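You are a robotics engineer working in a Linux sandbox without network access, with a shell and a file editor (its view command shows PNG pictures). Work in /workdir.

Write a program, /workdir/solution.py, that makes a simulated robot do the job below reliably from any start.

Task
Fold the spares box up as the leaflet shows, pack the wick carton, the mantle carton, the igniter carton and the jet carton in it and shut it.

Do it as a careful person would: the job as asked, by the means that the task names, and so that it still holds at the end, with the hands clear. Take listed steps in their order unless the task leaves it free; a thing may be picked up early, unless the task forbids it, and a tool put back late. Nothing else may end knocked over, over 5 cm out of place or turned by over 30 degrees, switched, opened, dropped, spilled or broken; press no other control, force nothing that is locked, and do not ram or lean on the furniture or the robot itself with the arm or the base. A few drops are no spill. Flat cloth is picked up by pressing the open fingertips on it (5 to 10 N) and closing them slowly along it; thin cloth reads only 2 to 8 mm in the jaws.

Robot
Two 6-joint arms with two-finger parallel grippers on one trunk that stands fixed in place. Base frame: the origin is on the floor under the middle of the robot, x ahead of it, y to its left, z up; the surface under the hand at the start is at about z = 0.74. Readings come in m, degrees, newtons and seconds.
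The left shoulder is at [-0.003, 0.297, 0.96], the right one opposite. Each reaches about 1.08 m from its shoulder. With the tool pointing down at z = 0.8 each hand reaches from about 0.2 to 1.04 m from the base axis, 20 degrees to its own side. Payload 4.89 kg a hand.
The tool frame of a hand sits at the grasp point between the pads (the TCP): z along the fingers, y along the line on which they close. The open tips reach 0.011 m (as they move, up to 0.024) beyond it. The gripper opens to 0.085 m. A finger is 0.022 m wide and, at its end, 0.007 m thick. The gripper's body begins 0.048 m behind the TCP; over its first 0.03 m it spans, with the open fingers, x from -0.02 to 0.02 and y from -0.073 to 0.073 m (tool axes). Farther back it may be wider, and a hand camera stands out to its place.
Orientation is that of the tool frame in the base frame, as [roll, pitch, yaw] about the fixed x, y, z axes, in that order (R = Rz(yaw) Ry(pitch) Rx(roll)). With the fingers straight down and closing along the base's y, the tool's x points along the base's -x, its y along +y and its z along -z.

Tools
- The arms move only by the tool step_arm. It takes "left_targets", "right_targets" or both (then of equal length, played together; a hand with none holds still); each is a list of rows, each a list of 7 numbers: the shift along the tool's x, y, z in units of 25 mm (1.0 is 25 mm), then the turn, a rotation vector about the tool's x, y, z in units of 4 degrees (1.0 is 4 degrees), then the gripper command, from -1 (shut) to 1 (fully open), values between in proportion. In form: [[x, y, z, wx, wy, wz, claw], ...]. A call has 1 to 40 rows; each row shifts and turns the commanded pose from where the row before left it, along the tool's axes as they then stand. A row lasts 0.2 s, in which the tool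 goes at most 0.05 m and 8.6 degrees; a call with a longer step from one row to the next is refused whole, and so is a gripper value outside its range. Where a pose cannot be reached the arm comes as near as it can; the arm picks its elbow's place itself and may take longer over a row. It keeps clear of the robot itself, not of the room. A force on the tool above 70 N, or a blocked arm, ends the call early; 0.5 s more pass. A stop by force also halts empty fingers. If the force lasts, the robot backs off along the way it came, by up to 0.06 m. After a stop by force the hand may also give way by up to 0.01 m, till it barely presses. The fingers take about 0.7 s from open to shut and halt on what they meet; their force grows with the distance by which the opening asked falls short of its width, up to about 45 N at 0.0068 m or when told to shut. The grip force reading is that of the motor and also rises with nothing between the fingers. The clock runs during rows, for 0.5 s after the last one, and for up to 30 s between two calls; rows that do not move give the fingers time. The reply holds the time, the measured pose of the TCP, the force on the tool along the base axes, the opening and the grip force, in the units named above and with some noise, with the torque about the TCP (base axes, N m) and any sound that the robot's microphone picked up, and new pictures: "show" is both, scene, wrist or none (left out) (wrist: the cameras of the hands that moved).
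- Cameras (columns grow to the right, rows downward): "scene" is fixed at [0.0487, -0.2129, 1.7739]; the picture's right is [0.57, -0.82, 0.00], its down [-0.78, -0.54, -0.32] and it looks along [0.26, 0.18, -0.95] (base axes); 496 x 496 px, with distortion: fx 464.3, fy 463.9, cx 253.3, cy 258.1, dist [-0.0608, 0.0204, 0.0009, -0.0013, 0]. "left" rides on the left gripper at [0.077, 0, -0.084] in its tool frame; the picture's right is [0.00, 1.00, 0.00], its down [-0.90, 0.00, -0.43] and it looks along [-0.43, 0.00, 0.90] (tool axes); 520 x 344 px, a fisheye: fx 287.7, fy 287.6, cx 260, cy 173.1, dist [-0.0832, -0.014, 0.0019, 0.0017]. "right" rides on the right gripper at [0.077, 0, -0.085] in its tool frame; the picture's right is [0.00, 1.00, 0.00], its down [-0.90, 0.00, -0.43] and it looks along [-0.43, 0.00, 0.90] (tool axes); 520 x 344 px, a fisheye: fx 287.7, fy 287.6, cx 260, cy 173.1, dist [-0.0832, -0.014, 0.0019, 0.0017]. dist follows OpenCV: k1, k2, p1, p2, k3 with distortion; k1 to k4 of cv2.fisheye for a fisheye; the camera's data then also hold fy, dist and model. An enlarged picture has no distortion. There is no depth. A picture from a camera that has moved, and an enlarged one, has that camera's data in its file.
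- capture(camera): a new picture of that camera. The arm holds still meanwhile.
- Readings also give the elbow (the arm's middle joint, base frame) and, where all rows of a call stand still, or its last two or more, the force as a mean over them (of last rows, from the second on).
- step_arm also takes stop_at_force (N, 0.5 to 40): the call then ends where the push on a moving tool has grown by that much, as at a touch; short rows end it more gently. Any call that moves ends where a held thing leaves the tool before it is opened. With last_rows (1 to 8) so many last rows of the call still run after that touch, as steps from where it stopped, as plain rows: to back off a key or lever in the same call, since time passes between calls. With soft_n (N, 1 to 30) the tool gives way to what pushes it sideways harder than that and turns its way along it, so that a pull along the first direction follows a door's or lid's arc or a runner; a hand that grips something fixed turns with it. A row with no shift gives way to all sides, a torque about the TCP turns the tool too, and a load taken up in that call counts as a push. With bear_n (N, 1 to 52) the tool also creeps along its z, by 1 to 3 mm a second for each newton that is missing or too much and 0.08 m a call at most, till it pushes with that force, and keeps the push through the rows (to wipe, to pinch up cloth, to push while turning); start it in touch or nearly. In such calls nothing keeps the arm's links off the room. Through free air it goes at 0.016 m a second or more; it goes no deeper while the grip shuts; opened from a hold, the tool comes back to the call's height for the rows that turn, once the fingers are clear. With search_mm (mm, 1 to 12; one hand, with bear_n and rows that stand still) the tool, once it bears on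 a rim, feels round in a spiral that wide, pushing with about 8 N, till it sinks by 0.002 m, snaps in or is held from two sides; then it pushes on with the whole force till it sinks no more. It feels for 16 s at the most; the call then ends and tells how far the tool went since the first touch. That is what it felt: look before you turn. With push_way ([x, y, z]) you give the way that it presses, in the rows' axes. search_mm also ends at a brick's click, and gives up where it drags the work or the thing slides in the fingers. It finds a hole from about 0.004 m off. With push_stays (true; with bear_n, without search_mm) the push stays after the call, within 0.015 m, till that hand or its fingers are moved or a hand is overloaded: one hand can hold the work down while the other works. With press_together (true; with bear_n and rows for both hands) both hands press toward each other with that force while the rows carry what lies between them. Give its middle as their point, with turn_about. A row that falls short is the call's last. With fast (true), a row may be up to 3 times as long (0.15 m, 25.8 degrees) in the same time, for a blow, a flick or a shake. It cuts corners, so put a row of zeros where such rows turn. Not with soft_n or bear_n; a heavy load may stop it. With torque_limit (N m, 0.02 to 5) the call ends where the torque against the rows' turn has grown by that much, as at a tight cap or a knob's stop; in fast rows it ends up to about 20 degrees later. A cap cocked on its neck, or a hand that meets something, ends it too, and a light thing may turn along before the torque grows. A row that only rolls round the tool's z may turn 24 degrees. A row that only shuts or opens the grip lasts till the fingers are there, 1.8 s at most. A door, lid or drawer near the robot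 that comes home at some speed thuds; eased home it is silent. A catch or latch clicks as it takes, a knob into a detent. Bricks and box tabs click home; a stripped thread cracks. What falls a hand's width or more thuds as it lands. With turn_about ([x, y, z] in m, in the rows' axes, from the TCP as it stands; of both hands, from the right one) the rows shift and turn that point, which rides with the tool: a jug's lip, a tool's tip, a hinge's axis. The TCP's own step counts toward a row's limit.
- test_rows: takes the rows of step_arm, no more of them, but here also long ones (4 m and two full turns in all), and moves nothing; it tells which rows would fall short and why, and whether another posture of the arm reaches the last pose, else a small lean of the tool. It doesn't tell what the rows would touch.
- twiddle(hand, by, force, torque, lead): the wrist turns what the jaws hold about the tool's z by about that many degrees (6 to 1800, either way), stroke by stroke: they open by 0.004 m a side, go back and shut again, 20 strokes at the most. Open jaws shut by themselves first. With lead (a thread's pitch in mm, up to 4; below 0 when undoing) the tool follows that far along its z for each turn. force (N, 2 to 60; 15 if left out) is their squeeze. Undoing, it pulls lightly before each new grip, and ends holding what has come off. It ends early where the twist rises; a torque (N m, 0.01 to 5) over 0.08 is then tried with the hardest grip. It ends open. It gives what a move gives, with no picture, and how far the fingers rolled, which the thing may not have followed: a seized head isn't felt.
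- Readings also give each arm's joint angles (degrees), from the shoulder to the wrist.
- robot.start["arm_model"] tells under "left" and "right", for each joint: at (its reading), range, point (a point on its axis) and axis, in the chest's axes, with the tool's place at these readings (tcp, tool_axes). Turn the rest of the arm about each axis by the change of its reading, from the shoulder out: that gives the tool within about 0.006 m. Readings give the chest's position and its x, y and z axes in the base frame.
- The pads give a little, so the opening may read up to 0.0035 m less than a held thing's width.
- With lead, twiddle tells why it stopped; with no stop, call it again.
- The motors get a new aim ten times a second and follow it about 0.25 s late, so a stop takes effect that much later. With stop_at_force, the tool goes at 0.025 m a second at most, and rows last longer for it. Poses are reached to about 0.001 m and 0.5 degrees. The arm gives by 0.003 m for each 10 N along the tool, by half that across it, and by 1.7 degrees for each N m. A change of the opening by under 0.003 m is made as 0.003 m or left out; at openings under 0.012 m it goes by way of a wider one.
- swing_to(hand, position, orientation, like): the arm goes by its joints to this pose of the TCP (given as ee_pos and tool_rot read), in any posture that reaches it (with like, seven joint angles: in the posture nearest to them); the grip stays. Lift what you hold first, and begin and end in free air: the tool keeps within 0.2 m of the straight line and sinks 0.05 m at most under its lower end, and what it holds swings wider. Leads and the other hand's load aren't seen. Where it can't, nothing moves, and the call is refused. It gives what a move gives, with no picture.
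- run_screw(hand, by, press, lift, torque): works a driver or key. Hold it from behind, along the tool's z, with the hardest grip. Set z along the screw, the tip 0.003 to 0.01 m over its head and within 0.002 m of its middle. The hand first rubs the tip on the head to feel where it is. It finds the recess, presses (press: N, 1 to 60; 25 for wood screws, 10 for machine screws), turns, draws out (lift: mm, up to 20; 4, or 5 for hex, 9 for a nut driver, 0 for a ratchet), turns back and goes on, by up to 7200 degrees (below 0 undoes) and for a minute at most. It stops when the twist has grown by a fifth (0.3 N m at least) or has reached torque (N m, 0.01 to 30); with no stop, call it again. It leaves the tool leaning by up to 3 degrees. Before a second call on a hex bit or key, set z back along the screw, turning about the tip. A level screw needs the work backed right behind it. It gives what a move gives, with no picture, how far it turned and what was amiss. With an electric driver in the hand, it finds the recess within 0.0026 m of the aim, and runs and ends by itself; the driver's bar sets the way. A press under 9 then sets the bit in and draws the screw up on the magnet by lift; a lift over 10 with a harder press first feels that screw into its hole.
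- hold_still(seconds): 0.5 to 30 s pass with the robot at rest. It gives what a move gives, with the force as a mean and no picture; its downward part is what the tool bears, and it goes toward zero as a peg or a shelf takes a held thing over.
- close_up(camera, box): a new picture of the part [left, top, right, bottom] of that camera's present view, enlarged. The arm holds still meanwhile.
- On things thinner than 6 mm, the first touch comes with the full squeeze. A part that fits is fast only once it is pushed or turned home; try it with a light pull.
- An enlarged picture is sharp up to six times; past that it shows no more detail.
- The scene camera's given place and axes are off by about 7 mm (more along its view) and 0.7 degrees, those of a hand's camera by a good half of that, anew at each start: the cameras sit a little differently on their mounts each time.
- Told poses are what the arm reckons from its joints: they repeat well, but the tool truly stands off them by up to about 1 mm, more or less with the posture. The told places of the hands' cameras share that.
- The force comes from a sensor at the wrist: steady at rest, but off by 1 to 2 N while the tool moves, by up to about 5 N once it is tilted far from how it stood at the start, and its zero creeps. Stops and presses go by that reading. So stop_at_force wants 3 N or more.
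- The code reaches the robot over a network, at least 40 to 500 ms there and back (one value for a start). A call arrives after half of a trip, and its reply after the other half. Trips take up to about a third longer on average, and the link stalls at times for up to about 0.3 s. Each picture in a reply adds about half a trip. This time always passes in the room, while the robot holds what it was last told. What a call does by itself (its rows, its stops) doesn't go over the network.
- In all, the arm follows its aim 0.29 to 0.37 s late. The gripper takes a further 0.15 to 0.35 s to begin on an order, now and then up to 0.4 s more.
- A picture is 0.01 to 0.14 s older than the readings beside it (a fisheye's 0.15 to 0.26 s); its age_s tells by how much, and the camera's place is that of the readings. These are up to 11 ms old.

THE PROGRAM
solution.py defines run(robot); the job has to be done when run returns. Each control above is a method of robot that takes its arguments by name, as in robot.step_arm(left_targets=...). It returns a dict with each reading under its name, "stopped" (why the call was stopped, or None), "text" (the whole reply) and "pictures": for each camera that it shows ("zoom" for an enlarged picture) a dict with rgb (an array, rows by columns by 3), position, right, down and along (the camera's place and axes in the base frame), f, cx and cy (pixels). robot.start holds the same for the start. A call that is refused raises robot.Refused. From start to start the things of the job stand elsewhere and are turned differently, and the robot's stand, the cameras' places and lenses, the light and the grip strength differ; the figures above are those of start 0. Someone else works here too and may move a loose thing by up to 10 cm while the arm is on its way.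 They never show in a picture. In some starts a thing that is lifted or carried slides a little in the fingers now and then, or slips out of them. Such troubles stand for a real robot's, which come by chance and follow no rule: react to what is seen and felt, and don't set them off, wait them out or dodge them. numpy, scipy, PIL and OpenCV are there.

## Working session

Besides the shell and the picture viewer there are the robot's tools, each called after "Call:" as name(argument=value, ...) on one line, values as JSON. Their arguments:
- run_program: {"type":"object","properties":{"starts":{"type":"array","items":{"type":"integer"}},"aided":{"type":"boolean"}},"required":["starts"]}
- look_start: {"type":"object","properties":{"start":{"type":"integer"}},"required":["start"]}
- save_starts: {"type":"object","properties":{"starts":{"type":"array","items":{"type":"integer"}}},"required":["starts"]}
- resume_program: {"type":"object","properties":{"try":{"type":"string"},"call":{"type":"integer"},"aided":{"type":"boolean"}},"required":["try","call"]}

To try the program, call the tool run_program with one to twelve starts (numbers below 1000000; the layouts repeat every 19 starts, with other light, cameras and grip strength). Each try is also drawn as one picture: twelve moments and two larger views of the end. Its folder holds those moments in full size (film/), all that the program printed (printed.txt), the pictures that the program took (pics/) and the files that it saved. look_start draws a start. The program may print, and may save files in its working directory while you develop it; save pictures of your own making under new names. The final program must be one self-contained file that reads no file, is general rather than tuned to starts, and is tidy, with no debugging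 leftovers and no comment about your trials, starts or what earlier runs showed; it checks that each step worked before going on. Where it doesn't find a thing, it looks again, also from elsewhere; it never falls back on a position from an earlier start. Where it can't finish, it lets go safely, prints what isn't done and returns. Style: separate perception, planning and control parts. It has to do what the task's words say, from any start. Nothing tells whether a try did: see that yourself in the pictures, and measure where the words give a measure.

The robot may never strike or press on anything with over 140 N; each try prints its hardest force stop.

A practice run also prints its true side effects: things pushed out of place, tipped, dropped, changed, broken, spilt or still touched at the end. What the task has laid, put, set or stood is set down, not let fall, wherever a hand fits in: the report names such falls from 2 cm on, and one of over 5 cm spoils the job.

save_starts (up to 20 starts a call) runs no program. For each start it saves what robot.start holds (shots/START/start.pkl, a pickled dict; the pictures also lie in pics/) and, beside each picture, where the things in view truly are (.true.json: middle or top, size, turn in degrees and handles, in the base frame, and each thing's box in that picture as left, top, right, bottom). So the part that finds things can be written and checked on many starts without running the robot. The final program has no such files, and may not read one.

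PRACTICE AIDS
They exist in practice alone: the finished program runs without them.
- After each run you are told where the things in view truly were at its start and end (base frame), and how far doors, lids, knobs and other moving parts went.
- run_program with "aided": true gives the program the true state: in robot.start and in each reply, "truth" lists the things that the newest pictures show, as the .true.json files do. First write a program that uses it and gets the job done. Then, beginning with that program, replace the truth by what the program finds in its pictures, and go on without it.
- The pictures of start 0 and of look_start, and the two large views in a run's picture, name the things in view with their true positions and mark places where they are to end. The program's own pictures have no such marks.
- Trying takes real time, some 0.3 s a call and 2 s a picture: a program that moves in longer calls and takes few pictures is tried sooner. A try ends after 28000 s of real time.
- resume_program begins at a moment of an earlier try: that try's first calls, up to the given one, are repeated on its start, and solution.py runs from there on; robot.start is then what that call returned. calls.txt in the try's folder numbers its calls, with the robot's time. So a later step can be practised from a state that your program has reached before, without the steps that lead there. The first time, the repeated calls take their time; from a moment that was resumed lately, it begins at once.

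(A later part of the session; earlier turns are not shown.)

```bash
cd /workdir; ls; wc -l src/*.py dev/*.py
```

```text
dev
pics
runs
shots
solution.py
src
start0
v
   371 src/a_geometry.py
   379 src/b_perception.py
   562 src/c_planning.py
   167 src/d_control.py
   494 src/e_job.py
     4 dev/build.py
    35 dev/cam.py
    17 dev/chk.py
    33 dev/close_k.py
    35 dev/close_k2.py
    19 dev/detail.py
    50 dev/dry.py
   106 dev/harness.py
    41 dev/kin.py
    17 dev/layouts.py
   243 dev/lib.py
    16 dev/mont.py
    18 dev/pv.py
    12 dev/vw.py
  2619 total
```

```bash
cd /workdir; cat src/a_geometry.py
```

```text
"""Folds the spares box as its leaflet shows, packs the four cartons in it and shuts it.

The file has five parts: geometry, perception, planning, control and the job itself.
Lengths are in metres, angles in degrees and forces in newtons.
"""
import heapq
import itertools
import re
from dataclasses import dataclass, field, replace
from functools import partial
from typing import NamedTuple

import cv2
import numpy as np
from scipy.spatial.transform import Rotation


class Trouble(Exception):
    """A step did not go as planned."""


# ======================================================================================
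# Geometry: frames, the hands, the arms and the box
# ======================================================================================

TABLE = 0.74
HANDS = ("left", "right")
OTHER = {"left": "right", "right": "left"}
X, Y, Z = np.eye(3)
FULL_GAP = 0.085
PAD_HALF_WIDTH = 0.011
PAD_HALF_DEPTH = 0.0057


def vec(*values):
    return np.array(values, float)


def sin(angle):
    return np.sin(np.radians(angle))


def cos(angle):
    return np.cos(np.radians(angle))


def heading(angle):
    return vec(cos(angle), sin(angle), 0)


def turn(axis, angle):
    return Rotation.from_rotvec(np.radians(angle) * axis / np.linalg.norm(axis)).as_matrix()


def wrap(angle, period=360):
    return (angle + period / 2) % period - period / 2


def grid(*axes):
    return np.stack(np.meshgrid(*axes, indexing="ij"), -1).reshape(-1, len(axes))


def rectangle(size, inset, height, count=8):
    """Points along the four sides of a level rectangle, that far inside it."""
    shares, half = np.linspace(-.8, .8, count), np.array(size) / 2
    return np.concatenate([grid(shares * half[0], (inset - half[1], half[1] - inset), [height]),
                           grid((inset - half[0], half[0] - inset), shares * half[1], [height])])


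def aim(azimuth, lean_way=0, lean=0):
    """Fingers down with the camera toward `azimuth`, the wrist leaning toward `lean_way`."""
    return turn(heading(lean_way + 90), lean) @ turn(Z, azimuth) @ np.diag([1., -1., -1.])


def tip_length(gap):
    """How far the fingertips reach beyond the TCP at this opening."""
    return np.interp(gap, [0, .015, .03, .045, .06, .085], [.0228, .0229, .0222, .0205, .0175, .0102])


class Pose(NamedTuple):
    """A hand's TCP, its axes and its opening."""
    p: np.ndarray
    R: np.ndarray
    gap: float

    def shifted(self, by):
        return self._replace(p=self.p + by)

    def opened(self, gap):
        return self._replace(gap=gap)


def tip_at(point, R, gap=0., x=0., y=0.):
    """The pose that puts the point (x, y) of the fingertips' end plane at `point`."""
    return Pose(point - R @ vec(x, y, tip_length(gap)), R, gap)


def same_pose(a, b):
    return np.allclose(a.p, b.p) and np.allclose(a.R, b.R)


def stack(poses):
    return Pose(*(np.array(part) for part in zip(*poses)))


class Place(NamedTuple):
    """Where a thing lies on the table."""
    x: float
    y: float
    yaw: float

    @property
    def origin(self):
        return vec(self.x, self.y, TABLE)

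    @property
    def axes(self):
        return turn(Z, self.yaw)

    def point(self, local):
        return local @ self.axes.T + self.origin

    def local(self, point):
        return (point - self.origin) @ self.axes

    def pose(self, local):
        return Pose(self.point(local.p), self.axes @ local.R, local.gap)

    def shifted(self, local):
        return Place(*self.point(local)[:2], self.yaw)

    def place(self, local):
        return Place(*self.point(vec(local.x, local.y, 0))[:2], self.yaw + local.yaw)


def at_places(places, points):
    """Points given in a thing's own frame, for each of many places (rows of x, y, yaw)."""
    R = Rotation.from_euler("z", places[:, 2:], degrees=True).as_matrix()
    return points @ np.swapaxes(R, 1, 2) + np.c_[places[:, :2], np.full(len(places), TABLE)][:, None]


def beads(start, end, radius, count):
    """Spheres (x, y, z, radius) strung along a segment; the ends may be batches of points."""
    start, end = np.broadcast_arrays(start, end)
    t = np.linspace(0, 1, count)[:, None]
    centres = start[..., None, :] * (1 - t) + end[..., None, :] * t
    return np.concatenate([centres, np.full(centres.shape[:-1] + (1,), radius)], -1)


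def hand_spheres(gap):
    """Spheres around a hand, in its tool frame."""
    half, tip, spread = gap / 2, tip_length(gap), gap / FULL_GAP
    parts = []
    for s in (1, -1):
        parts += [beads(vec(0, s * (half + .006), tip - .011), vec(0, s * (half + .006), tip - .04), .012, 3),
                  beads(vec(0, s * (half + .024), tip - .053),
                        vec(0, s * (.057 + .012 * spread), -.068 - .024 * spread), .013, 4),
                  beads(vec(0, s * (.6 * half + .01), -.05), vec(0, s * .024, -.085), .022, 2)]
    parts += [beads(vec(0, 0, -.11), vec(0, 0, -.23), .042, 4),
              beads(vec(-.044, 0, -.1), vec(-.044, 0, -.115), .022, 2),
              beads(vec(.081, -.01, -.103), vec(.081, .01, -.103), .024, 2)]
    return np.concatenate(parts)


class Arm:
    """The posture and bulk of one arm for a batch of poses."""

    def __init__(self, hand, pose):
        side = 1 if hand == "left" else -1
        base = vec(.06, side * .42, .96)
        tool_z = pose.R[..., 2]
        wrist3 = pose.p - .242 * tool_z
        out = wrist3 - base
        radius = np.hypot(out[..., 0], out[..., 1])
        plane = np.arctan2(out[..., 1], out[..., 0]) + side * np.arcsin(.134 / np.maximum(radius, .135))
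        ahead = np.stack([np.cos(plane), np.sin(plane), 0 * plane], -1)
        across = np.cross(Z, ahead)
        axis5 = np.cross(tool_z, across)
        sine5 = np.linalg.norm(axis5, axis=-1)
        axis5 = axis5 / np.maximum(sine5, 1e-9)[..., None]
        inward = -side * across
        wrist2 = wrist3 - .1 * axis5
        wrist1 = wrist2 - .127 * inward
        far, high = np.sum((wrist1 - base) * ahead, -1), wrist1[..., 2] - base[2]
        span = np.hypot(far, high)
        bend = np.arccos(np.clip((span ** 2 - .425 ** 2 - .392 ** 2) / (2 * .425 * .392), -1, 1))
        rise = np.arctan2(high, far) + np.arctan2(.392 * np.sin(bend), .425 + .392 * np.cos(bend))
        elbow = base + .425 * (np.cos(rise)[..., None] * ahead + np.sin(rise)[..., None] * Z)
        self.plane = np.degrees(plane)
        self.roll = np.degrees(np.arctan2(-np.sum(pose.R[..., 1] * axis5, -1), -np.sum(pose.R[..., 0] * axis5, -1)))
        self.joint_room = np.minimum.reduce([span - .125, .80 - span, far - .1, (sine5 - .35) * .2,
                                             (172 - np.abs(self.roll)) * .002])
        column = base + 0 * inward
        self.root = np.concatenate([beads(column - .14 * Z, column + .02 * Z, .062, 4),
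                                    beads(column + .04 * inward, column + .158 * inward, .06, 3),
                                    beads(column + .138 * inward, elbow + .138 * inward, .052, 11)[..., 1:, :]], -2)
        self.forearm = np.concatenate([beads(elbow + .15 * inward, elbow + .15 * inward, .083, 1),
                                       beads(elbow + .08 * inward, elbow + .027 * inward, .056, 2),
                                       beads(elbow + .007 * inward, wrist1, .04, 11)], -2)
        self.wrist = np.concatenate([beads(wrist1 - .02 * inward, wrist2, .042, 4),
                                     beads(wrist2 - .01 * axis5, wrist3 + .01 * axis5, .042, 4)], -2)
        gaps, which = np.unique(np.round(pose.gap, 3), return_inverse=True)
        local = np.array([hand_spheres(gap) for gap in gaps])[which.reshape(np.shape(pose.gap))]
        centres = local[..., :3] @ np.swapaxes(pose.R, -1, -2) + pose.p[..., None, :]
        self.hand = np.concatenate([centres, np.broadcast_to(local[..., 3:], centres.shape[:-1] + (1,))], -1)
        self.links = np.concatenate([self.root, self.forearm, self.wrist], -2)
        self.spheres = np.concatenate([self.links, self.hand], -2)


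def gap_between(a, b):
    """The least distance between two sets of spheres, batch by batch."""
    squares = (np.sum(a[..., :3] ** 2, -1)[..., :, None] + np.sum(b[..., :3] ** 2, -1)[..., None, :]
               - 2 * a[..., :3] @ np.swapaxes(b[..., :3], -1, -2))
    return (np.sqrt(np.maximum(squares, 0)) - a[..., :, None, 3] - b[..., None, :, 3]).min((-1, -2))


CARD = 0.003


class Panel(NamedTuple):
    """A panel of the flat blank. The blank's frame: origin under the bottom's middle, y toward the lid."""
    parent: str
    hinge: np.ndarray       # the middle of its crease
    way: float              # the heading from the crease to the free edge
    length: float           # from the crease to the free edge
    outline: np.ndarray


def blank_panels():
    def panel(parent, hinge, way, length, outline, mirror=1):
        scale = vec(mirror, 1) / 1000
        return Panel(parent, vec(*(hinge * scale), CARD / 2), way, length / 1000, np.array(outline) * scale)

    def both_halves(half):
        return half + [(-x, y) for x, y in reversed(half)]

    panels = {
        "bottom": panel("", (0, 0), 0, 0, both_halves([(91.5, -96.7), (91.5, 96.5)])),
        "front wall": panel("bottom", (0, -96.7), 270, 40.6, both_halves([(93, -137.3), (93, -96.7)])),
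        "wall top": panel("front wall", (0, -137.3), 270, 6.8, both_halves([(88.5, -144.1), (88.5, -137.3)])),
        "inner wall": panel("wall top", (0, -144.1), 270, 39.4, both_halves(
            [(34, -183.5), (34, -187), (68, -187), (68, -183.5), (86.5, -183.5), (88.5, -144.1)])),
        "back wall": panel("bottom", (0, 96.5), 90, 40.6, both_halves([(92, 96.5), (92, 137.1)])),
        "lid": panel("back wall", (0, 137.1), 90, 182.7, both_halves([(88, 137.1), (88, 319.8)])),
        "flap": panel("lid", (0, 319.8), 90, 32.5, both_halves([(82.3, 319.8), (71.2, 352.6)])),
    }
    for name, s in (("left", -1), ("right", 1)):
        side, way = f"{name} side", 90 - 90 * s
        panels[side] = panel("bottom", (91.5, 0), way, 41, [(91.5, -93.2), (132.5, -93.2), (132.5, 93.2), (91.5, 93.2)], s)
        panels[f"{name} front ear"] = panel(side, (113, -93.2), 270, 53.8, [
            (95, -147), (121, -147), (130.6, -128), (130.6, -93.2), (95, -93.2)], s)
        panels[f"{name} back ear"] = panel(side, (113, 93.2), 90, 47.8, [
            (95, 93.2), (130.6, 93.2), (130.6, 120), (121, 141), (95, 141)], s)
        panels[f"{name} wing"] = panel("lid", (86.5, 228), way, 33.5, [
            (88, 143), (95, 145), (103, 151), (112, 164), (120, 180), (120, 301), (88, 313)], s)
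    return panels


PANELS = blank_panels()
SIDES = ("left side", "right side")
FRONT_EARS = ("left front ear", "right front ear")
BACK_EARS = ("left back ear", "right back ear")
WINGS = ("left wing", "right wing")
LOCKED_TRAY = {**dict.fromkeys(SIDES + FRONT_EARS, 90), "front wall": 89, "wall top": 93, "inner wall": 86}
BACK_HINGE = PANELS["back wall"].hinge
WALL_HEIGHT = 0.0436

CARTON_HEIGHT = 0.017
CARTONS = {"wick": (.100, .026), "mantle": (.056, .044), "igniter": (.058, .032), "jet": (.044, .036)}
BOARD_SIZE = (.14, .30)
BOARD_HEIGHT = 0.011
LEAFLET_WIDTH, LEAFLET_DEPTH, LEAFLET_HEIGHT, LEAFLET_LEAN = .42, .194, .265, 26


def crease_turn(panel, angle):
    return turn(heading(panel.way - 90), angle)


@dataclass
class Box:
    """The blank's place and how far each crease is bent.

    `rocked`: it lies on its lid, with the tray raised. `locked`: the front wall's tabs hold the tray in shape.
    """
    place: Place
    angles: dict = field(default_factory=lambda: dict.fromkeys(PANELS, 0.))
    rocked: bool = False
    locked: bool = False

    def bent(self, angles):
        return replace(self, angles={**self.angles, **angles})

    def frames(self):
        """For each panel the turn and shift that take it from the flat blank to where it is in the box's frame."""
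        R = turn(X, -self.angles["back wall"] * self.rocked)
        frames = {"bottom": (R, BACK_HINGE - R @ BACK_HINGE)}
        for name, panel in PANELS.items():
            if panel.parent:
                R0, t0 = frames[panel.parent]
                R = crease_turn(panel, self.angles[name])
                frames[name] = R0 @ R, R0 @ (panel.hinge - R @ panel.hinge) + t0
        return frames

    def lid_gap(self):
        """How far the lid's front edge stands above the tray's walls."""
        R, t = self.frames()["lid"]
        return (R @ PANELS["flap"].hinge + t)[2] - WALL_HEIGHT

    def spheres(self, names=PANELS):
        """Small spheres along the outlines and across the panels, in the box's frame."""
        parts, frames = [], self.frames()
        for name in names:
            R, t = frames[name]
            corners = np.c_[PANELS[name].outline, np.full(len(PANELS[name].outline), CARD / 2)] @ R.T + t
            ends = np.roll(corners, 1, 0)
            if name in ("bottom", "lid"):
                corners, ends = np.r_[corners, corners[:2]], np.r_[ends, corners[2:]]
            parts += [beads(a, b, CARD / 2, int(np.linalg.norm(b - a) / .025) + 2)[1:] for a, b in zip(corners, ends)]
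        return np.concatenate(parts)


@dataclass
class Block:
    """Something on the table to keep clear of: a cuboid whose -y face may lean back."""
    place: Place
    size: tuple
    height: float
    lean: float = 0.

    def gap_to(self, spheres):
        x, y, z = np.moveaxis(self.place.local(spheres[..., :3]), -1, 0)
        half_x, half_y = self.size[0] / 2, self.size[1] / 2
        front = z * sin(self.lean) - (y + half_y) * cos(self.lean)
        beyond = np.stack([np.abs(x) - half_x, np.maximum(front, y - half_y), z - self.height])
        return (np.linalg.norm(np.maximum(beyond, 0), axis=0) + np.minimum(beyond.max(0), 0) - spheres[..., 3]).min(-1)


@dataclass
class Scene:
    """What is known of the table."""
    box: Box = None
    leaflet: Block = None
    board: Block = None
    cartons: dict = field(default_factory=dict)
    table_edge: float = None    # the x of the table's near edge

    def in_tray(self, point):
        return np.abs(self.box.place.local(point)[:2]).max() < .09

    def blocks(self):
        """What stands around the box."""
        cartons = [carton for carton in self.cartons.values() if not self.in_tray(carton.place.origin)]
        return [block for block in (self.leaflet, self.board, *cartons) if block]

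    def walls(self):
        """The walls of the folded tray."""
        return [Block(self.box.place.place(Place(x, y, 0)), size, WALL_HEIGHT) for x, y, size in (
            (-.0915, 0, (CARD, .19)), (.0915, 0, (CARD, .19)), (0, -.0933, (.19, .01)),
            (-.07, .0932, (.048, CARD)), (.07, .0932, (.048, CARD)))]

    def floor_at(self, point):
        """The height above the table of what a carton at this point would stand on."""
        if np.all(np.abs(self.board.place.local(point)[:2]) < np.array(BOARD_SIZE) / 2):
            return BOARD_HEIGHT
        return CARD if self.in_tray(point) else 0.

    def stowed(self, carton):
        """Whether a carton lies in the tray, clear of where the lid's wings and flap go."""
        corners = carton.place.point(grid((-.5, .5), (-.5, .5), [0]) * vec(*carton.size, 0))
        x, y, _ = self.box.place.local(corners).T
        return np.abs(x).max() < .077 and y.min() > -.073 and y.max() < .092
```

```bash
cd /workdir; cat src/b_perception.py
```

```text
from a_geometry import *  # DEV
DEBUG = []  # DEV


# ======================================================================================
# Perception, 1: pictures, and searching them for a shape
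# ======================================================================================

def sample(image, pixels):
    """The image's values at the pixels (column, row); NaN outside it."""
    flat = pixels.reshape(-1, 2).astype(np.float32)
    padded = np.resize(flat, (len(flat) // 1000 + 1, 1000, 2))
    values = cv2.remap(image, padded, None, cv2.INTER_LINEAR, borderValue=np.nan)
    return values.ravel()[:len(flat)].reshape(pixels.shape[:-1])


class View:
    """A picture of a hand's camera as maps of colour ratios, which shadows hardly change. NaN marks the unseen."""

    def __init__(self, hand, picture, poses, mount):
        self.hand, self.mount = hand, mount
        self.told_eye = np.array(picture["position"])
        self.told_axes = np.array([picture[axis] for axis in ("right", "down", "along")])
        self.focus, self.centre = vec(picture["f"], picture["fy"]), vec(picture["cx"], picture["cy"])
        self.distortion = picture["dist"]
        rgb = cv2.GaussianBlur(picture["rgb"].astype(np.float32), (0, 0), .6)
        unseen = self.covered(rgb.shape[:2], poses) | (cv2.erode(rgb.max(-1), np.ones((5, 5))) < 4)
        self.red, self.green, self.blue = np.where(unseen, np.nan, np.log(np.moveaxis(rgb, -1, 0) + 3))
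        self.light = (self.red + self.green) / 2
        self.warmth = self.red - self.blue
        brown = self.warmth > max(.2, .45 * np.nanpercentile(self.warmth, 80))
        self.brown = np.where(unseen, np.nan, brown).astype(np.float32)
        tint = self.green - self.red + .15 * self.warmth
        self.tint = np.where(cv2.erode(brown.astype(np.uint8), np.ones((3, 3))), tint, np.nan)

    @property
    def eye(self):
        return self.told_eye + self.mount[:3] @ self.told_axes

    def project(self, points):
        """The pixels of points in the base frame."""
        axes = Rotation.from_rotvec(self.mount[3:], degrees=True).as_matrix() @ self.told_axes
        rays = (points - self.eye) @ axes.T
        radius = np.hypot(rays[..., 0], rays[..., 1]) + 1e-9
        angle = np.arctan2(radius, rays[..., 2])
        bent = angle * np.polyval([*self.distortion[::-1], 1], np.minimum(angle, 1.4) ** 2)
        return self.centre + self.focus * rays[..., :2] * (bent / radius)[..., None]

    def covered(self, shape, poses):
        """The pixels behind the robot's own arms."""
        mask = np.zeros(shape, np.uint8)
        own, other = Arm(self.hand, poses[self.hand]), Arm(OTHER[self.hand], poses[OTHER[self.hand]])
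        for *centre, radius in np.r_[own.hand, other.spheres]:
            ray = centre - self.eye
            distance = np.linalg.norm(ray)
            if distance > radius + .02 and ray @ self.told_axes[2] > .25 * distance:
                across = np.linalg.svd(ray[None])[2][1:]
                ring = np.array([heading(angle)[:2] for angle in range(0, 360, 30)]) @ across
                rim = self.project(centre + ring * (1.1 * radius + .002))
                cv2.fillConvexPoly(mask, np.clip(rim, -2000, 2000).astype(np.int32), 1)
        return mask > 0


def search(images, inner, outer, places, spread):
    """Places at which the images are high at the inner points and low at the outer ones, best first, and their scores.

    The images come as pairs of a view and one of its maps. The best of the given places are improved on by
    random steps that start as wide as `spread`.
    """
    def scores(candidates):
        points = at_places(candidates, np.array([inner, outer]).reshape(-1, 3))
        values = np.array([sample(image, view.project(points)) for view, image in images])
        steps = values[..., :len(inner)] - values[..., len(inner):]
        return (np.nansum(steps, 0) / np.maximum(np.isfinite(steps).sum(0), 1)).mean(-1)

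    random = np.random.default_rng(0)
    first = np.concatenate([scores(part) for part in np.array_split(places, len(places) // 2000 + 1)])
    best = places[np.argsort(-first)[:12]]
    for scale in .75 ** np.arange(9):
        tries = best[:, None] + random.normal(size=(len(best), 25, 3)) * spread * scale * (np.arange(25) > 0)[:, None]
        values = scores(tries.reshape(-1, 3)).reshape(len(best), -1)
        best, score = tries[np.arange(len(best)), values.argmax(1)], values.max(1)
    order = np.argsort(-score)
    return [Place(*place) for place in best[order]], score[order]


# ======================================================================================
# Perception, 2: the box's edges
# ======================================================================================

BLANK_CORNER = vec(-.14, -.195)


def blank_map():
    """The flat blank at half a millimetre a pixel: the number of the panel at each pixel, or -1."""
    numbers = np.full((1110, 560), -1, np.int32)
    for number, panel in enumerate(PANELS.values()):
        cv2.fillPoly(numbers, [np.round((panel.outline - BLANK_CORNER) * 2000).astype(np.int32)], number)
    return numbers


BLANK_MAP = blank_map()


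def panel_number(points):
    cells = np.clip(np.round((points[..., :2] - BLANK_CORNER) * 2000), 0, vec(*BLANK_MAP.shape[::-1]) - 1).astype(int)
    return BLANK_MAP[cells[..., 1], cells[..., 0]]


class Edges(NamedTuple):
    """Short pieces of the panels' outlines, in the flat blank's frame."""
    panel: np.ndarray       # its number
    middle: np.ndarray
    span: np.ndarray        # from one end to the other
    outward: np.ndarray
    fluted: np.ndarray      # a cut edge, which shows the card's flutes; else a crease or a mere outline

    def chosen(self, which):
        return Edges(*(part[which] for part in self))


def blank_edges():
    pieces, names = [], list(PANELS)
    for number, panel in enumerate(PANELS.values()):
        corners = np.c_[panel.outline, np.full(len(panel.outline), CARD / 2)]
        for start, end in zip(corners, np.roll(corners, 1, 0)):
            length = np.linalg.norm(end - start)
            count, normal = max(round(length / .02), int(length > .009)), np.cross(end - start, Z) / length
            for middle in start + (end - start) * (np.arange(count)[:, None] + .5) / max(count, 1):
                outward = -normal if panel_number(middle + .001 * normal) == number else normal
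                beyond = panel_number(middle + .001 * outward)
                if beyond < 0 or names[beyond] == panel.parent:
                    pieces.append((number, middle, (end - start) / count, outward, beyond < 0))
    return Edges(*map(np.array, zip(*pieces)))


EDGES = blank_edges()


def frames_in_base(box):
    R, t = map(np.array, zip(*map(box.frames().get, PANELS)))
    return box.place.axes @ R, box.place.point(t)


def carried(frames, panel, points, shift=1):
    """Points (or with shift 0, directions) of the flat blank, carried along with their panels."""
    return np.einsum("nij,nj->ni", frames[0][panel], points) + shift * frames[1][panel]


def first_hit(frames, eye, points):
    """How far along the ray from the eye to each point the card is first met: 1 at the point, inf if never."""
    R, t = frames
    start, rays = np.einsum("pji,pj->pi", R, eye - t)[:, None], (points - eye) @ R
    share = (CARD / 2 - start[..., 2]) / np.where(rays[..., 2] == 0, 1e-9, rays[..., 2])
    hits = panel_number(start + share[..., None] * rays) == np.arange(len(R))[:, None]
    return np.where(hits & (share > 0), share, np.inf).min(0)


def visible_edges(box, eye):
    """The pieces that an eye sees as fluted bands or as the card's outline; `outward` then points across the sight."""
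    frames = frames_in_base(box)
    points = carried(frames, EDGES.panel, EDGES.middle)
    sight = np.einsum("nji,nj->ni", frames[0][EDGES.panel], eye - points)
    sight /= np.linalg.norm(sight, axis=1, keepdims=True)
    across = np.cross(EDGES.span, sight)
    foreshortening = np.linalg.norm(across, axis=1) / np.linalg.norm(EDGES.span, axis=1)
    across /= np.linalg.norm(across, axis=1, keepdims=True)
    probe = carried(frames, EDGES.panel, across, 0)
    free = [np.isinf(first_hit(frames, eye, points + side * .0045 * probe)) for side in (1, -1)]
    across[free[1]] *= -1
    facing = np.sum(EDGES.outward * sight, -1)
    fluted = EDGES.fluted & (facing > .5) & (first_hit(frames, eye, points) > .99)
    bulge = np.where(EDGES.fluted[:, None], np.sign(across) * Z, across) * CARD / 2
    edges = Edges(EDGES.panel, EDGES.middle + bulge * ~fluted[:, None], EDGES.span, across, fluted)
    return edges.chosen((fluted | (free[0] != free[1])) & (foreshortening > .5))


def evidence(view, box, edges, reach):
    """Each piece's pixel and normal, offsets along that normal, and how well an edge shows at each (0 to 1, or NaN)."""
    frames = frames_in_base(box)
    pixel, *ends, beside = (view.project(carried(frames, edges.panel, edges.middle + by))
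                            for by in (0, edges.span / 2, -edges.span / 2, edges.outward * .003))
    span = ends[0] - ends[1]
    normal = span[:, ::-1] * vec(1, -1) / np.linalg.norm(span, axis=1, keepdims=True)
    normal *= np.sign(np.sum(normal * (beside - pixel), -1, keepdims=True))
    offsets = np.arange(-reach - 3.5, reach + 3.6, .5)
    strips = (pixel[:, None, None] + offsets[:, None, None] * normal[:, None, None]
              + np.linspace(-.47, .47, 14)[:, None] * span[:, None, None])
    tint, light = sample(view.tint, strips).mean(-1), sample(view.light, strips)
    step = (tint[:, 4:-10] - tint[:, 10:-4]) / .05
    flutes = np.abs(light[..., :-4] - 2 * light[..., 2:-2] + light[..., 4:]).mean(-1)
    flutes = (flutes[:, :-2] + flutes[:, 1:-1] + flutes[:, 2:]) / 3
    ridge = (flutes[:, 6:-6] - (flutes[:, :-12] + flutes[:, 12:]) / 2) / .15
    strength = np.maximum(np.where(edges.fluted[:, None], ridge, step), 0)
    return pixel, normal, offsets[7:-7], strength ** 2 / (strength ** 2 + .3)


def shown_edges(views, box):
    """For each piece that the views could show: how well it shows, and whether it runs along the box's y."""
    shown, lengthwise = [], []
    for view in views:
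        edges = visible_edges(box, view.eye)
        shown.append(evidence(view, box, edges, 1)[3].max(1))
        spans = carried(frames_in_base(box), edges.panel, edges.span, 0) @ box.place.axes
        lengthwise.append(np.abs(spans[:, 1]) > 2 * np.abs(spans[:, 0]))
    shown, lengthwise = np.concatenate(shown), np.concatenate(lengthwise)
    return shown[np.isfinite(shown)], lengthwise[np.isfinite(shown)]


def agreement(views, box):
    return np.sum(shown_edges(views, box)[0] - .3)


def pinned_down(views, box):
    """Whether enough edges show, both ways, to be sure of the box's place."""
    shown, lengthwise = shown_edges(views, box)
    return all(part.sum() > max(4, .38 * len(part)) for part in (shown[lengthwise], shown[~lengthwise]))


def align(views, box, panels, reach, calibrate=False):
    """Draws the box's place and these panels' angles, and the cameras' mounts too if asked, onto the edges seen."""
    mounts = list({view.hand: view.mount for view in views}.values()) if calibrate else []
    start = np.concatenate([box.place, [box.angles[name] for name in panels], *mounts])
    doubts = np.concatenate([(.01, .01, 3), [3] * len(panels), *[(.003, .003, .005, .35, .35, .35)] * len(mounts)])
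    expected = np.where(np.arange(len(start)) < 3 + len(panels), start, 0)

    def adopt(values):
        for mount, part in zip(mounts, values[3 + len(panels):].reshape(-1, 6)):
            mount[:] = part
        return replace(box, place=Place(*values[:3])).bent(dict(zip(panels, values[3:])))

    def pixels(values):
        frames = frames_in_base(adopt(values))
        return np.concatenate([view.project(carried(frames, e.panel, e.middle)) for view, e in zip(views, edges)])

    values = start
    for width in (reach, 3):
        now = adopt(values)
        edges = [visible_edges(now, view.eye) for view in views]
        pixel, normal, offsets, strength = zip(*(evidence(view, now, e, width) for view, e in zip(views, edges)))
        pixel, normal, offsets, strength = np.concatenate(pixel), np.concatenate(normal), offsets[0], np.concatenate(strength)
        strength = np.nan_to_num(strength)
        slopes = np.stack([np.sum((pixels(values + .01 * step) - pixel) * normal, 1) / .01 for step in np.diag(doubts)], 1)
        change = np.zeros(len(values))
        if width > 3:
            shifts = grid(*[np.linspace(-1.2, 1.2, 17)] * 3)
            cells = np.clip(np.round((shifts @ slopes[:, :3].T + width) * 2), 0, len(offsets) - 1).astype(int)
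            change[:3] = shifts[strength[np.arange(len(strength)), cells].sum(1).argmax()]
        for tolerance in (3, 2.5, 2, 1.5, 1.5, 1, 1, 1):
            pull = strength ** 4 * np.exp(-.5 * ((offsets - (slopes @ change)[:, None]) / tolerance) ** 2)
            target = pull @ offsets / (pull.sum(1) + 1e-9)
            weight = pull.max(1) ** .5 / .7 ** 2
            change = np.linalg.solve(slopes.T * weight @ slopes + np.eye(len(values)),
                                     slopes.T * weight @ target + (expected - values) / doubts)
        values = values + change * doubts
    return adopt(values)


def scan_angle(views, box, name):
    """The box with that panel at the angle that agrees best with the views, and whether no other angle comes near."""
    names = ["back wall", "lid"] if name == "lid" else [name]
    angles = grid(*[np.arange(-78 if name.endswith("ear") else 0, 125 if name in SIDES + ("flap",) else 97, 3. * len(names))] * len(names))
    scores = np.array([agreement(views, box.bent(dict(zip(names, row)))) for row in angles])
    scores -= .005 * np.abs(angles - [box.angles[name] for name in names]).sum(1)
    best = angles[scores.argmax()]
    return box.bent(dict(zip(names, best))), scores.max() - scores[np.abs(angles - best).max(1) > 20].max() > .7


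def search_box(views, box, places, spread):
    """The box at the best of the places to which a search for its whole outline leads, or where it was."""
    edges, frames = visible_edges(box, views[0].eye), frames_in_base(replace(box, place=Place(0, 0, 0)))
    inner, outer = (carried(frames, edges.panel, edges.middle + by * edges.outward) - TABLE * Z for by in (-.008, .008))
    found, _ = search([(view, view.tint) for view in views], inner, outer, places, spread)
    distinct = [place for i, place in enumerate(found)
                if all(np.any(np.abs(vec(*place) - earlier) > (.01, .01, 3)) for earlier in found[:i])]
    boxes = [align(views, replace(box, place=place), (), 12) for place in [box.place] + distinct[:3]]
    return boxes[np.argmax([agreement(views, candidate) + 2 * (i == 0) for i, candidate in enumerate(boxes)])]


def find_blank(views):
    places = grid(np.arange(.25, .66, .02), np.arange(-.1, .5, .02), np.arange(-180, 180, 8.))
    box = search_box(views, Box(Place(*views[-1].eye[:2], 0)), places, vec(.01, .01, 4))
    return replace(box, place=box.place._replace(yaw=wrap(box.place.yaw)))


def calibrate(views, box):
    """Corrects the cameras' mounts from varied views of the flat blank. Returns the blank, or None if it moved."""
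    boxes = [fit_box([view], box, ())[0] for view in views]
    views = [view for view, seen in zip(views, boxes)
             if pinned_down([view], seen) and np.linalg.norm(seen.place.origin - boxes[-1].place.origin) < .018]
    if min(sum(view.hand == hand for view in views) for hand in HANDS) < 3:
        return None
    return align(views, align(views, boxes[-1], (), 8, calibrate=True), (), 4, calibrate=True)


def fit_box(views, box, unsure):
    """The box as the views show it, near where it was, and whether the angles of the unsure panels are clear."""
    steps = np.arange(-.12, .121, .015)
    box = search_box(views, box, box.place + grid(steps, steps, np.arange(-36, 37, 6.)), vec(.008, .008, 3))
    clear = True
    for name in unsure:
        box, distinct = scan_angle(views, box, name)
        clear &= distinct
    loose = [name for name, angle in box.angles.items() if abs(angle) > 10 and not (box.locked and name in LOCKED_TRAY)]
    if "back wall" in loose and "lid" not in loose and not box.rocked:
        loose.append("lid")
    return align(views, box, loose, 6), clear


# ======================================================================================
# Perception, 3: the other things on the table
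# ======================================================================================

def find_table_edge(views):
    """The x at which the wood begins."""
    ys = np.arange(-.25, .6, .02)
    found, score = search([(view, view.brown) for view in views],
                          grid((.005, .02, .04), ys, [0]), grid((-.005, -.02, -.04), ys, [0]),
                          grid(np.arange(.16, .42, .005), [0], [0]), vec(.003, 0, 0))
    return found[0].x if score[0] > .15 else None


def find_board(views):
    """The grey board, which stands out from the brown of the table."""
    inner, outer = (np.concatenate([rectangle(BOARD_SIZE, side * by, BOARD_HEIGHT) for by in (.004, .014)]) for side in (1, -1))
    found, score = search([(view, 1 - view.brown) for view in views], inner, outer,
                          grid(np.arange(.25, .7, .015), np.arange(-.45, .3, .015), np.arange(-90, 90, 8.)), vec(.008, .008, 4))
    return Block(found[0], BOARD_SIZE, BOARD_HEIGHT) if score[0] > .55 else None


def find_leaflet(views):
    """The leaflet, by the white margins of its leaning face."""
    def margins(inset):
        half = LEAFLET_WIDTH / 2
        x, up = np.r_[grid(np.linspace(-.9, .9, 16) * half, [inset]), grid((inset - half, half - inset), np.linspace(.03, .15, 6))].T
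        return np.c_[x, up * sin(LEAFLET_LEAN) - LEAFLET_DEPTH / 2, up * cos(LEAFLET_LEAN)]

    inner, outer = (np.concatenate([margins(side * by) for by in (.004, .01, .02)]) for side in (1, -1))
    found, score = search([(view, 1 - view.brown) for view in views], inner, outer,
                          grid(np.arange(.55, .95, .015), np.arange(-.35, .5, .02), np.arange(-135, -44, 5.)), vec(.008, .01, 3))
    return Block(found[0], (LEAFLET_WIDTH, LEAFLET_DEPTH), LEAFLET_HEIGHT, LEAFLET_LEAN) if score[0] > .4 else None


def find_scene(views):
    """The flat blank and what stands round it, or None if one of them does not show."""
    scene = Scene(find_blank(views), find_leaflet(views), find_board(views), {}, find_table_edge(views))
    return scene if pinned_down(views, scene.box) and scene.leaflet and scene.board and scene.table_edge else None


CARTON_HUES = {"wick": 182, "mantle": 268, "igniter": 48, "jet": 322}


def find_carton(view, name, around, reach, floor):
    """A carton near a point, by the coloured frame round its label. `floor` tells how high it stands at a place."""
    cell = .002
    chroma = ((view.green - view.red) + 1j * (view.blue - view.green)) * np.exp(-1j * np.radians(CARTON_HUES[name]))
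    colour = np.clip(chroma.real - np.abs(chroma.imag), 0, .4).astype(np.float32)

    def frame(height):
        ring, label, beyond = (rectangle(CARTONS[name], inset, height + CARTON_HEIGHT) for inset in (.002, .007, -.004))
        return np.r_[ring, ring], np.r_[label, beyond]

    inner, outer = frame(floor(vec(*around[:2], TABLE)))
    steps = np.arange(-reach, reach, cell)
    cells = grid(around[0] + steps, around[1] + steps, [TABLE + inner[0, 2]])
    plan = cv2.GaussianBlur(np.nan_to_num(sample(colour, view.project(cells))).reshape(len(steps), -1), (0, 0), .7)
    guesses = []
    for yaw in range(-90, 90, 6):
        kernel = np.zeros((65, 65), np.float32)
        for points, sign in ((inner, 1), (outer, -1)):
            np.add.at(kernel, tuple(np.round(points @ turn(Z, yaw).T / cell + 32).astype(int).T[:2]), sign)
        guesses.append((*cells[cv2.filter2D(plan, -1, kernel).argmax(), :2], yaw))
    for _ in range(2):
        found, score = search([(view, colour)], inner, outer, np.array(guesses), vec(.002, .002, 3))
        inner, outer = frame(floor(found[0].origin))
    label = at_places(np.array(found[:1]), outer[:len(outer) // 2])
    white = np.nan_to_num(1 - sample(view.brown, view.project(label))).mean()
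    DEBUG.append((name, score[0], white))  # DEV
    return Block(found[0], CARTONS[name], inner[0, 2]) if score[0] > .08 and white > .55 else None
```

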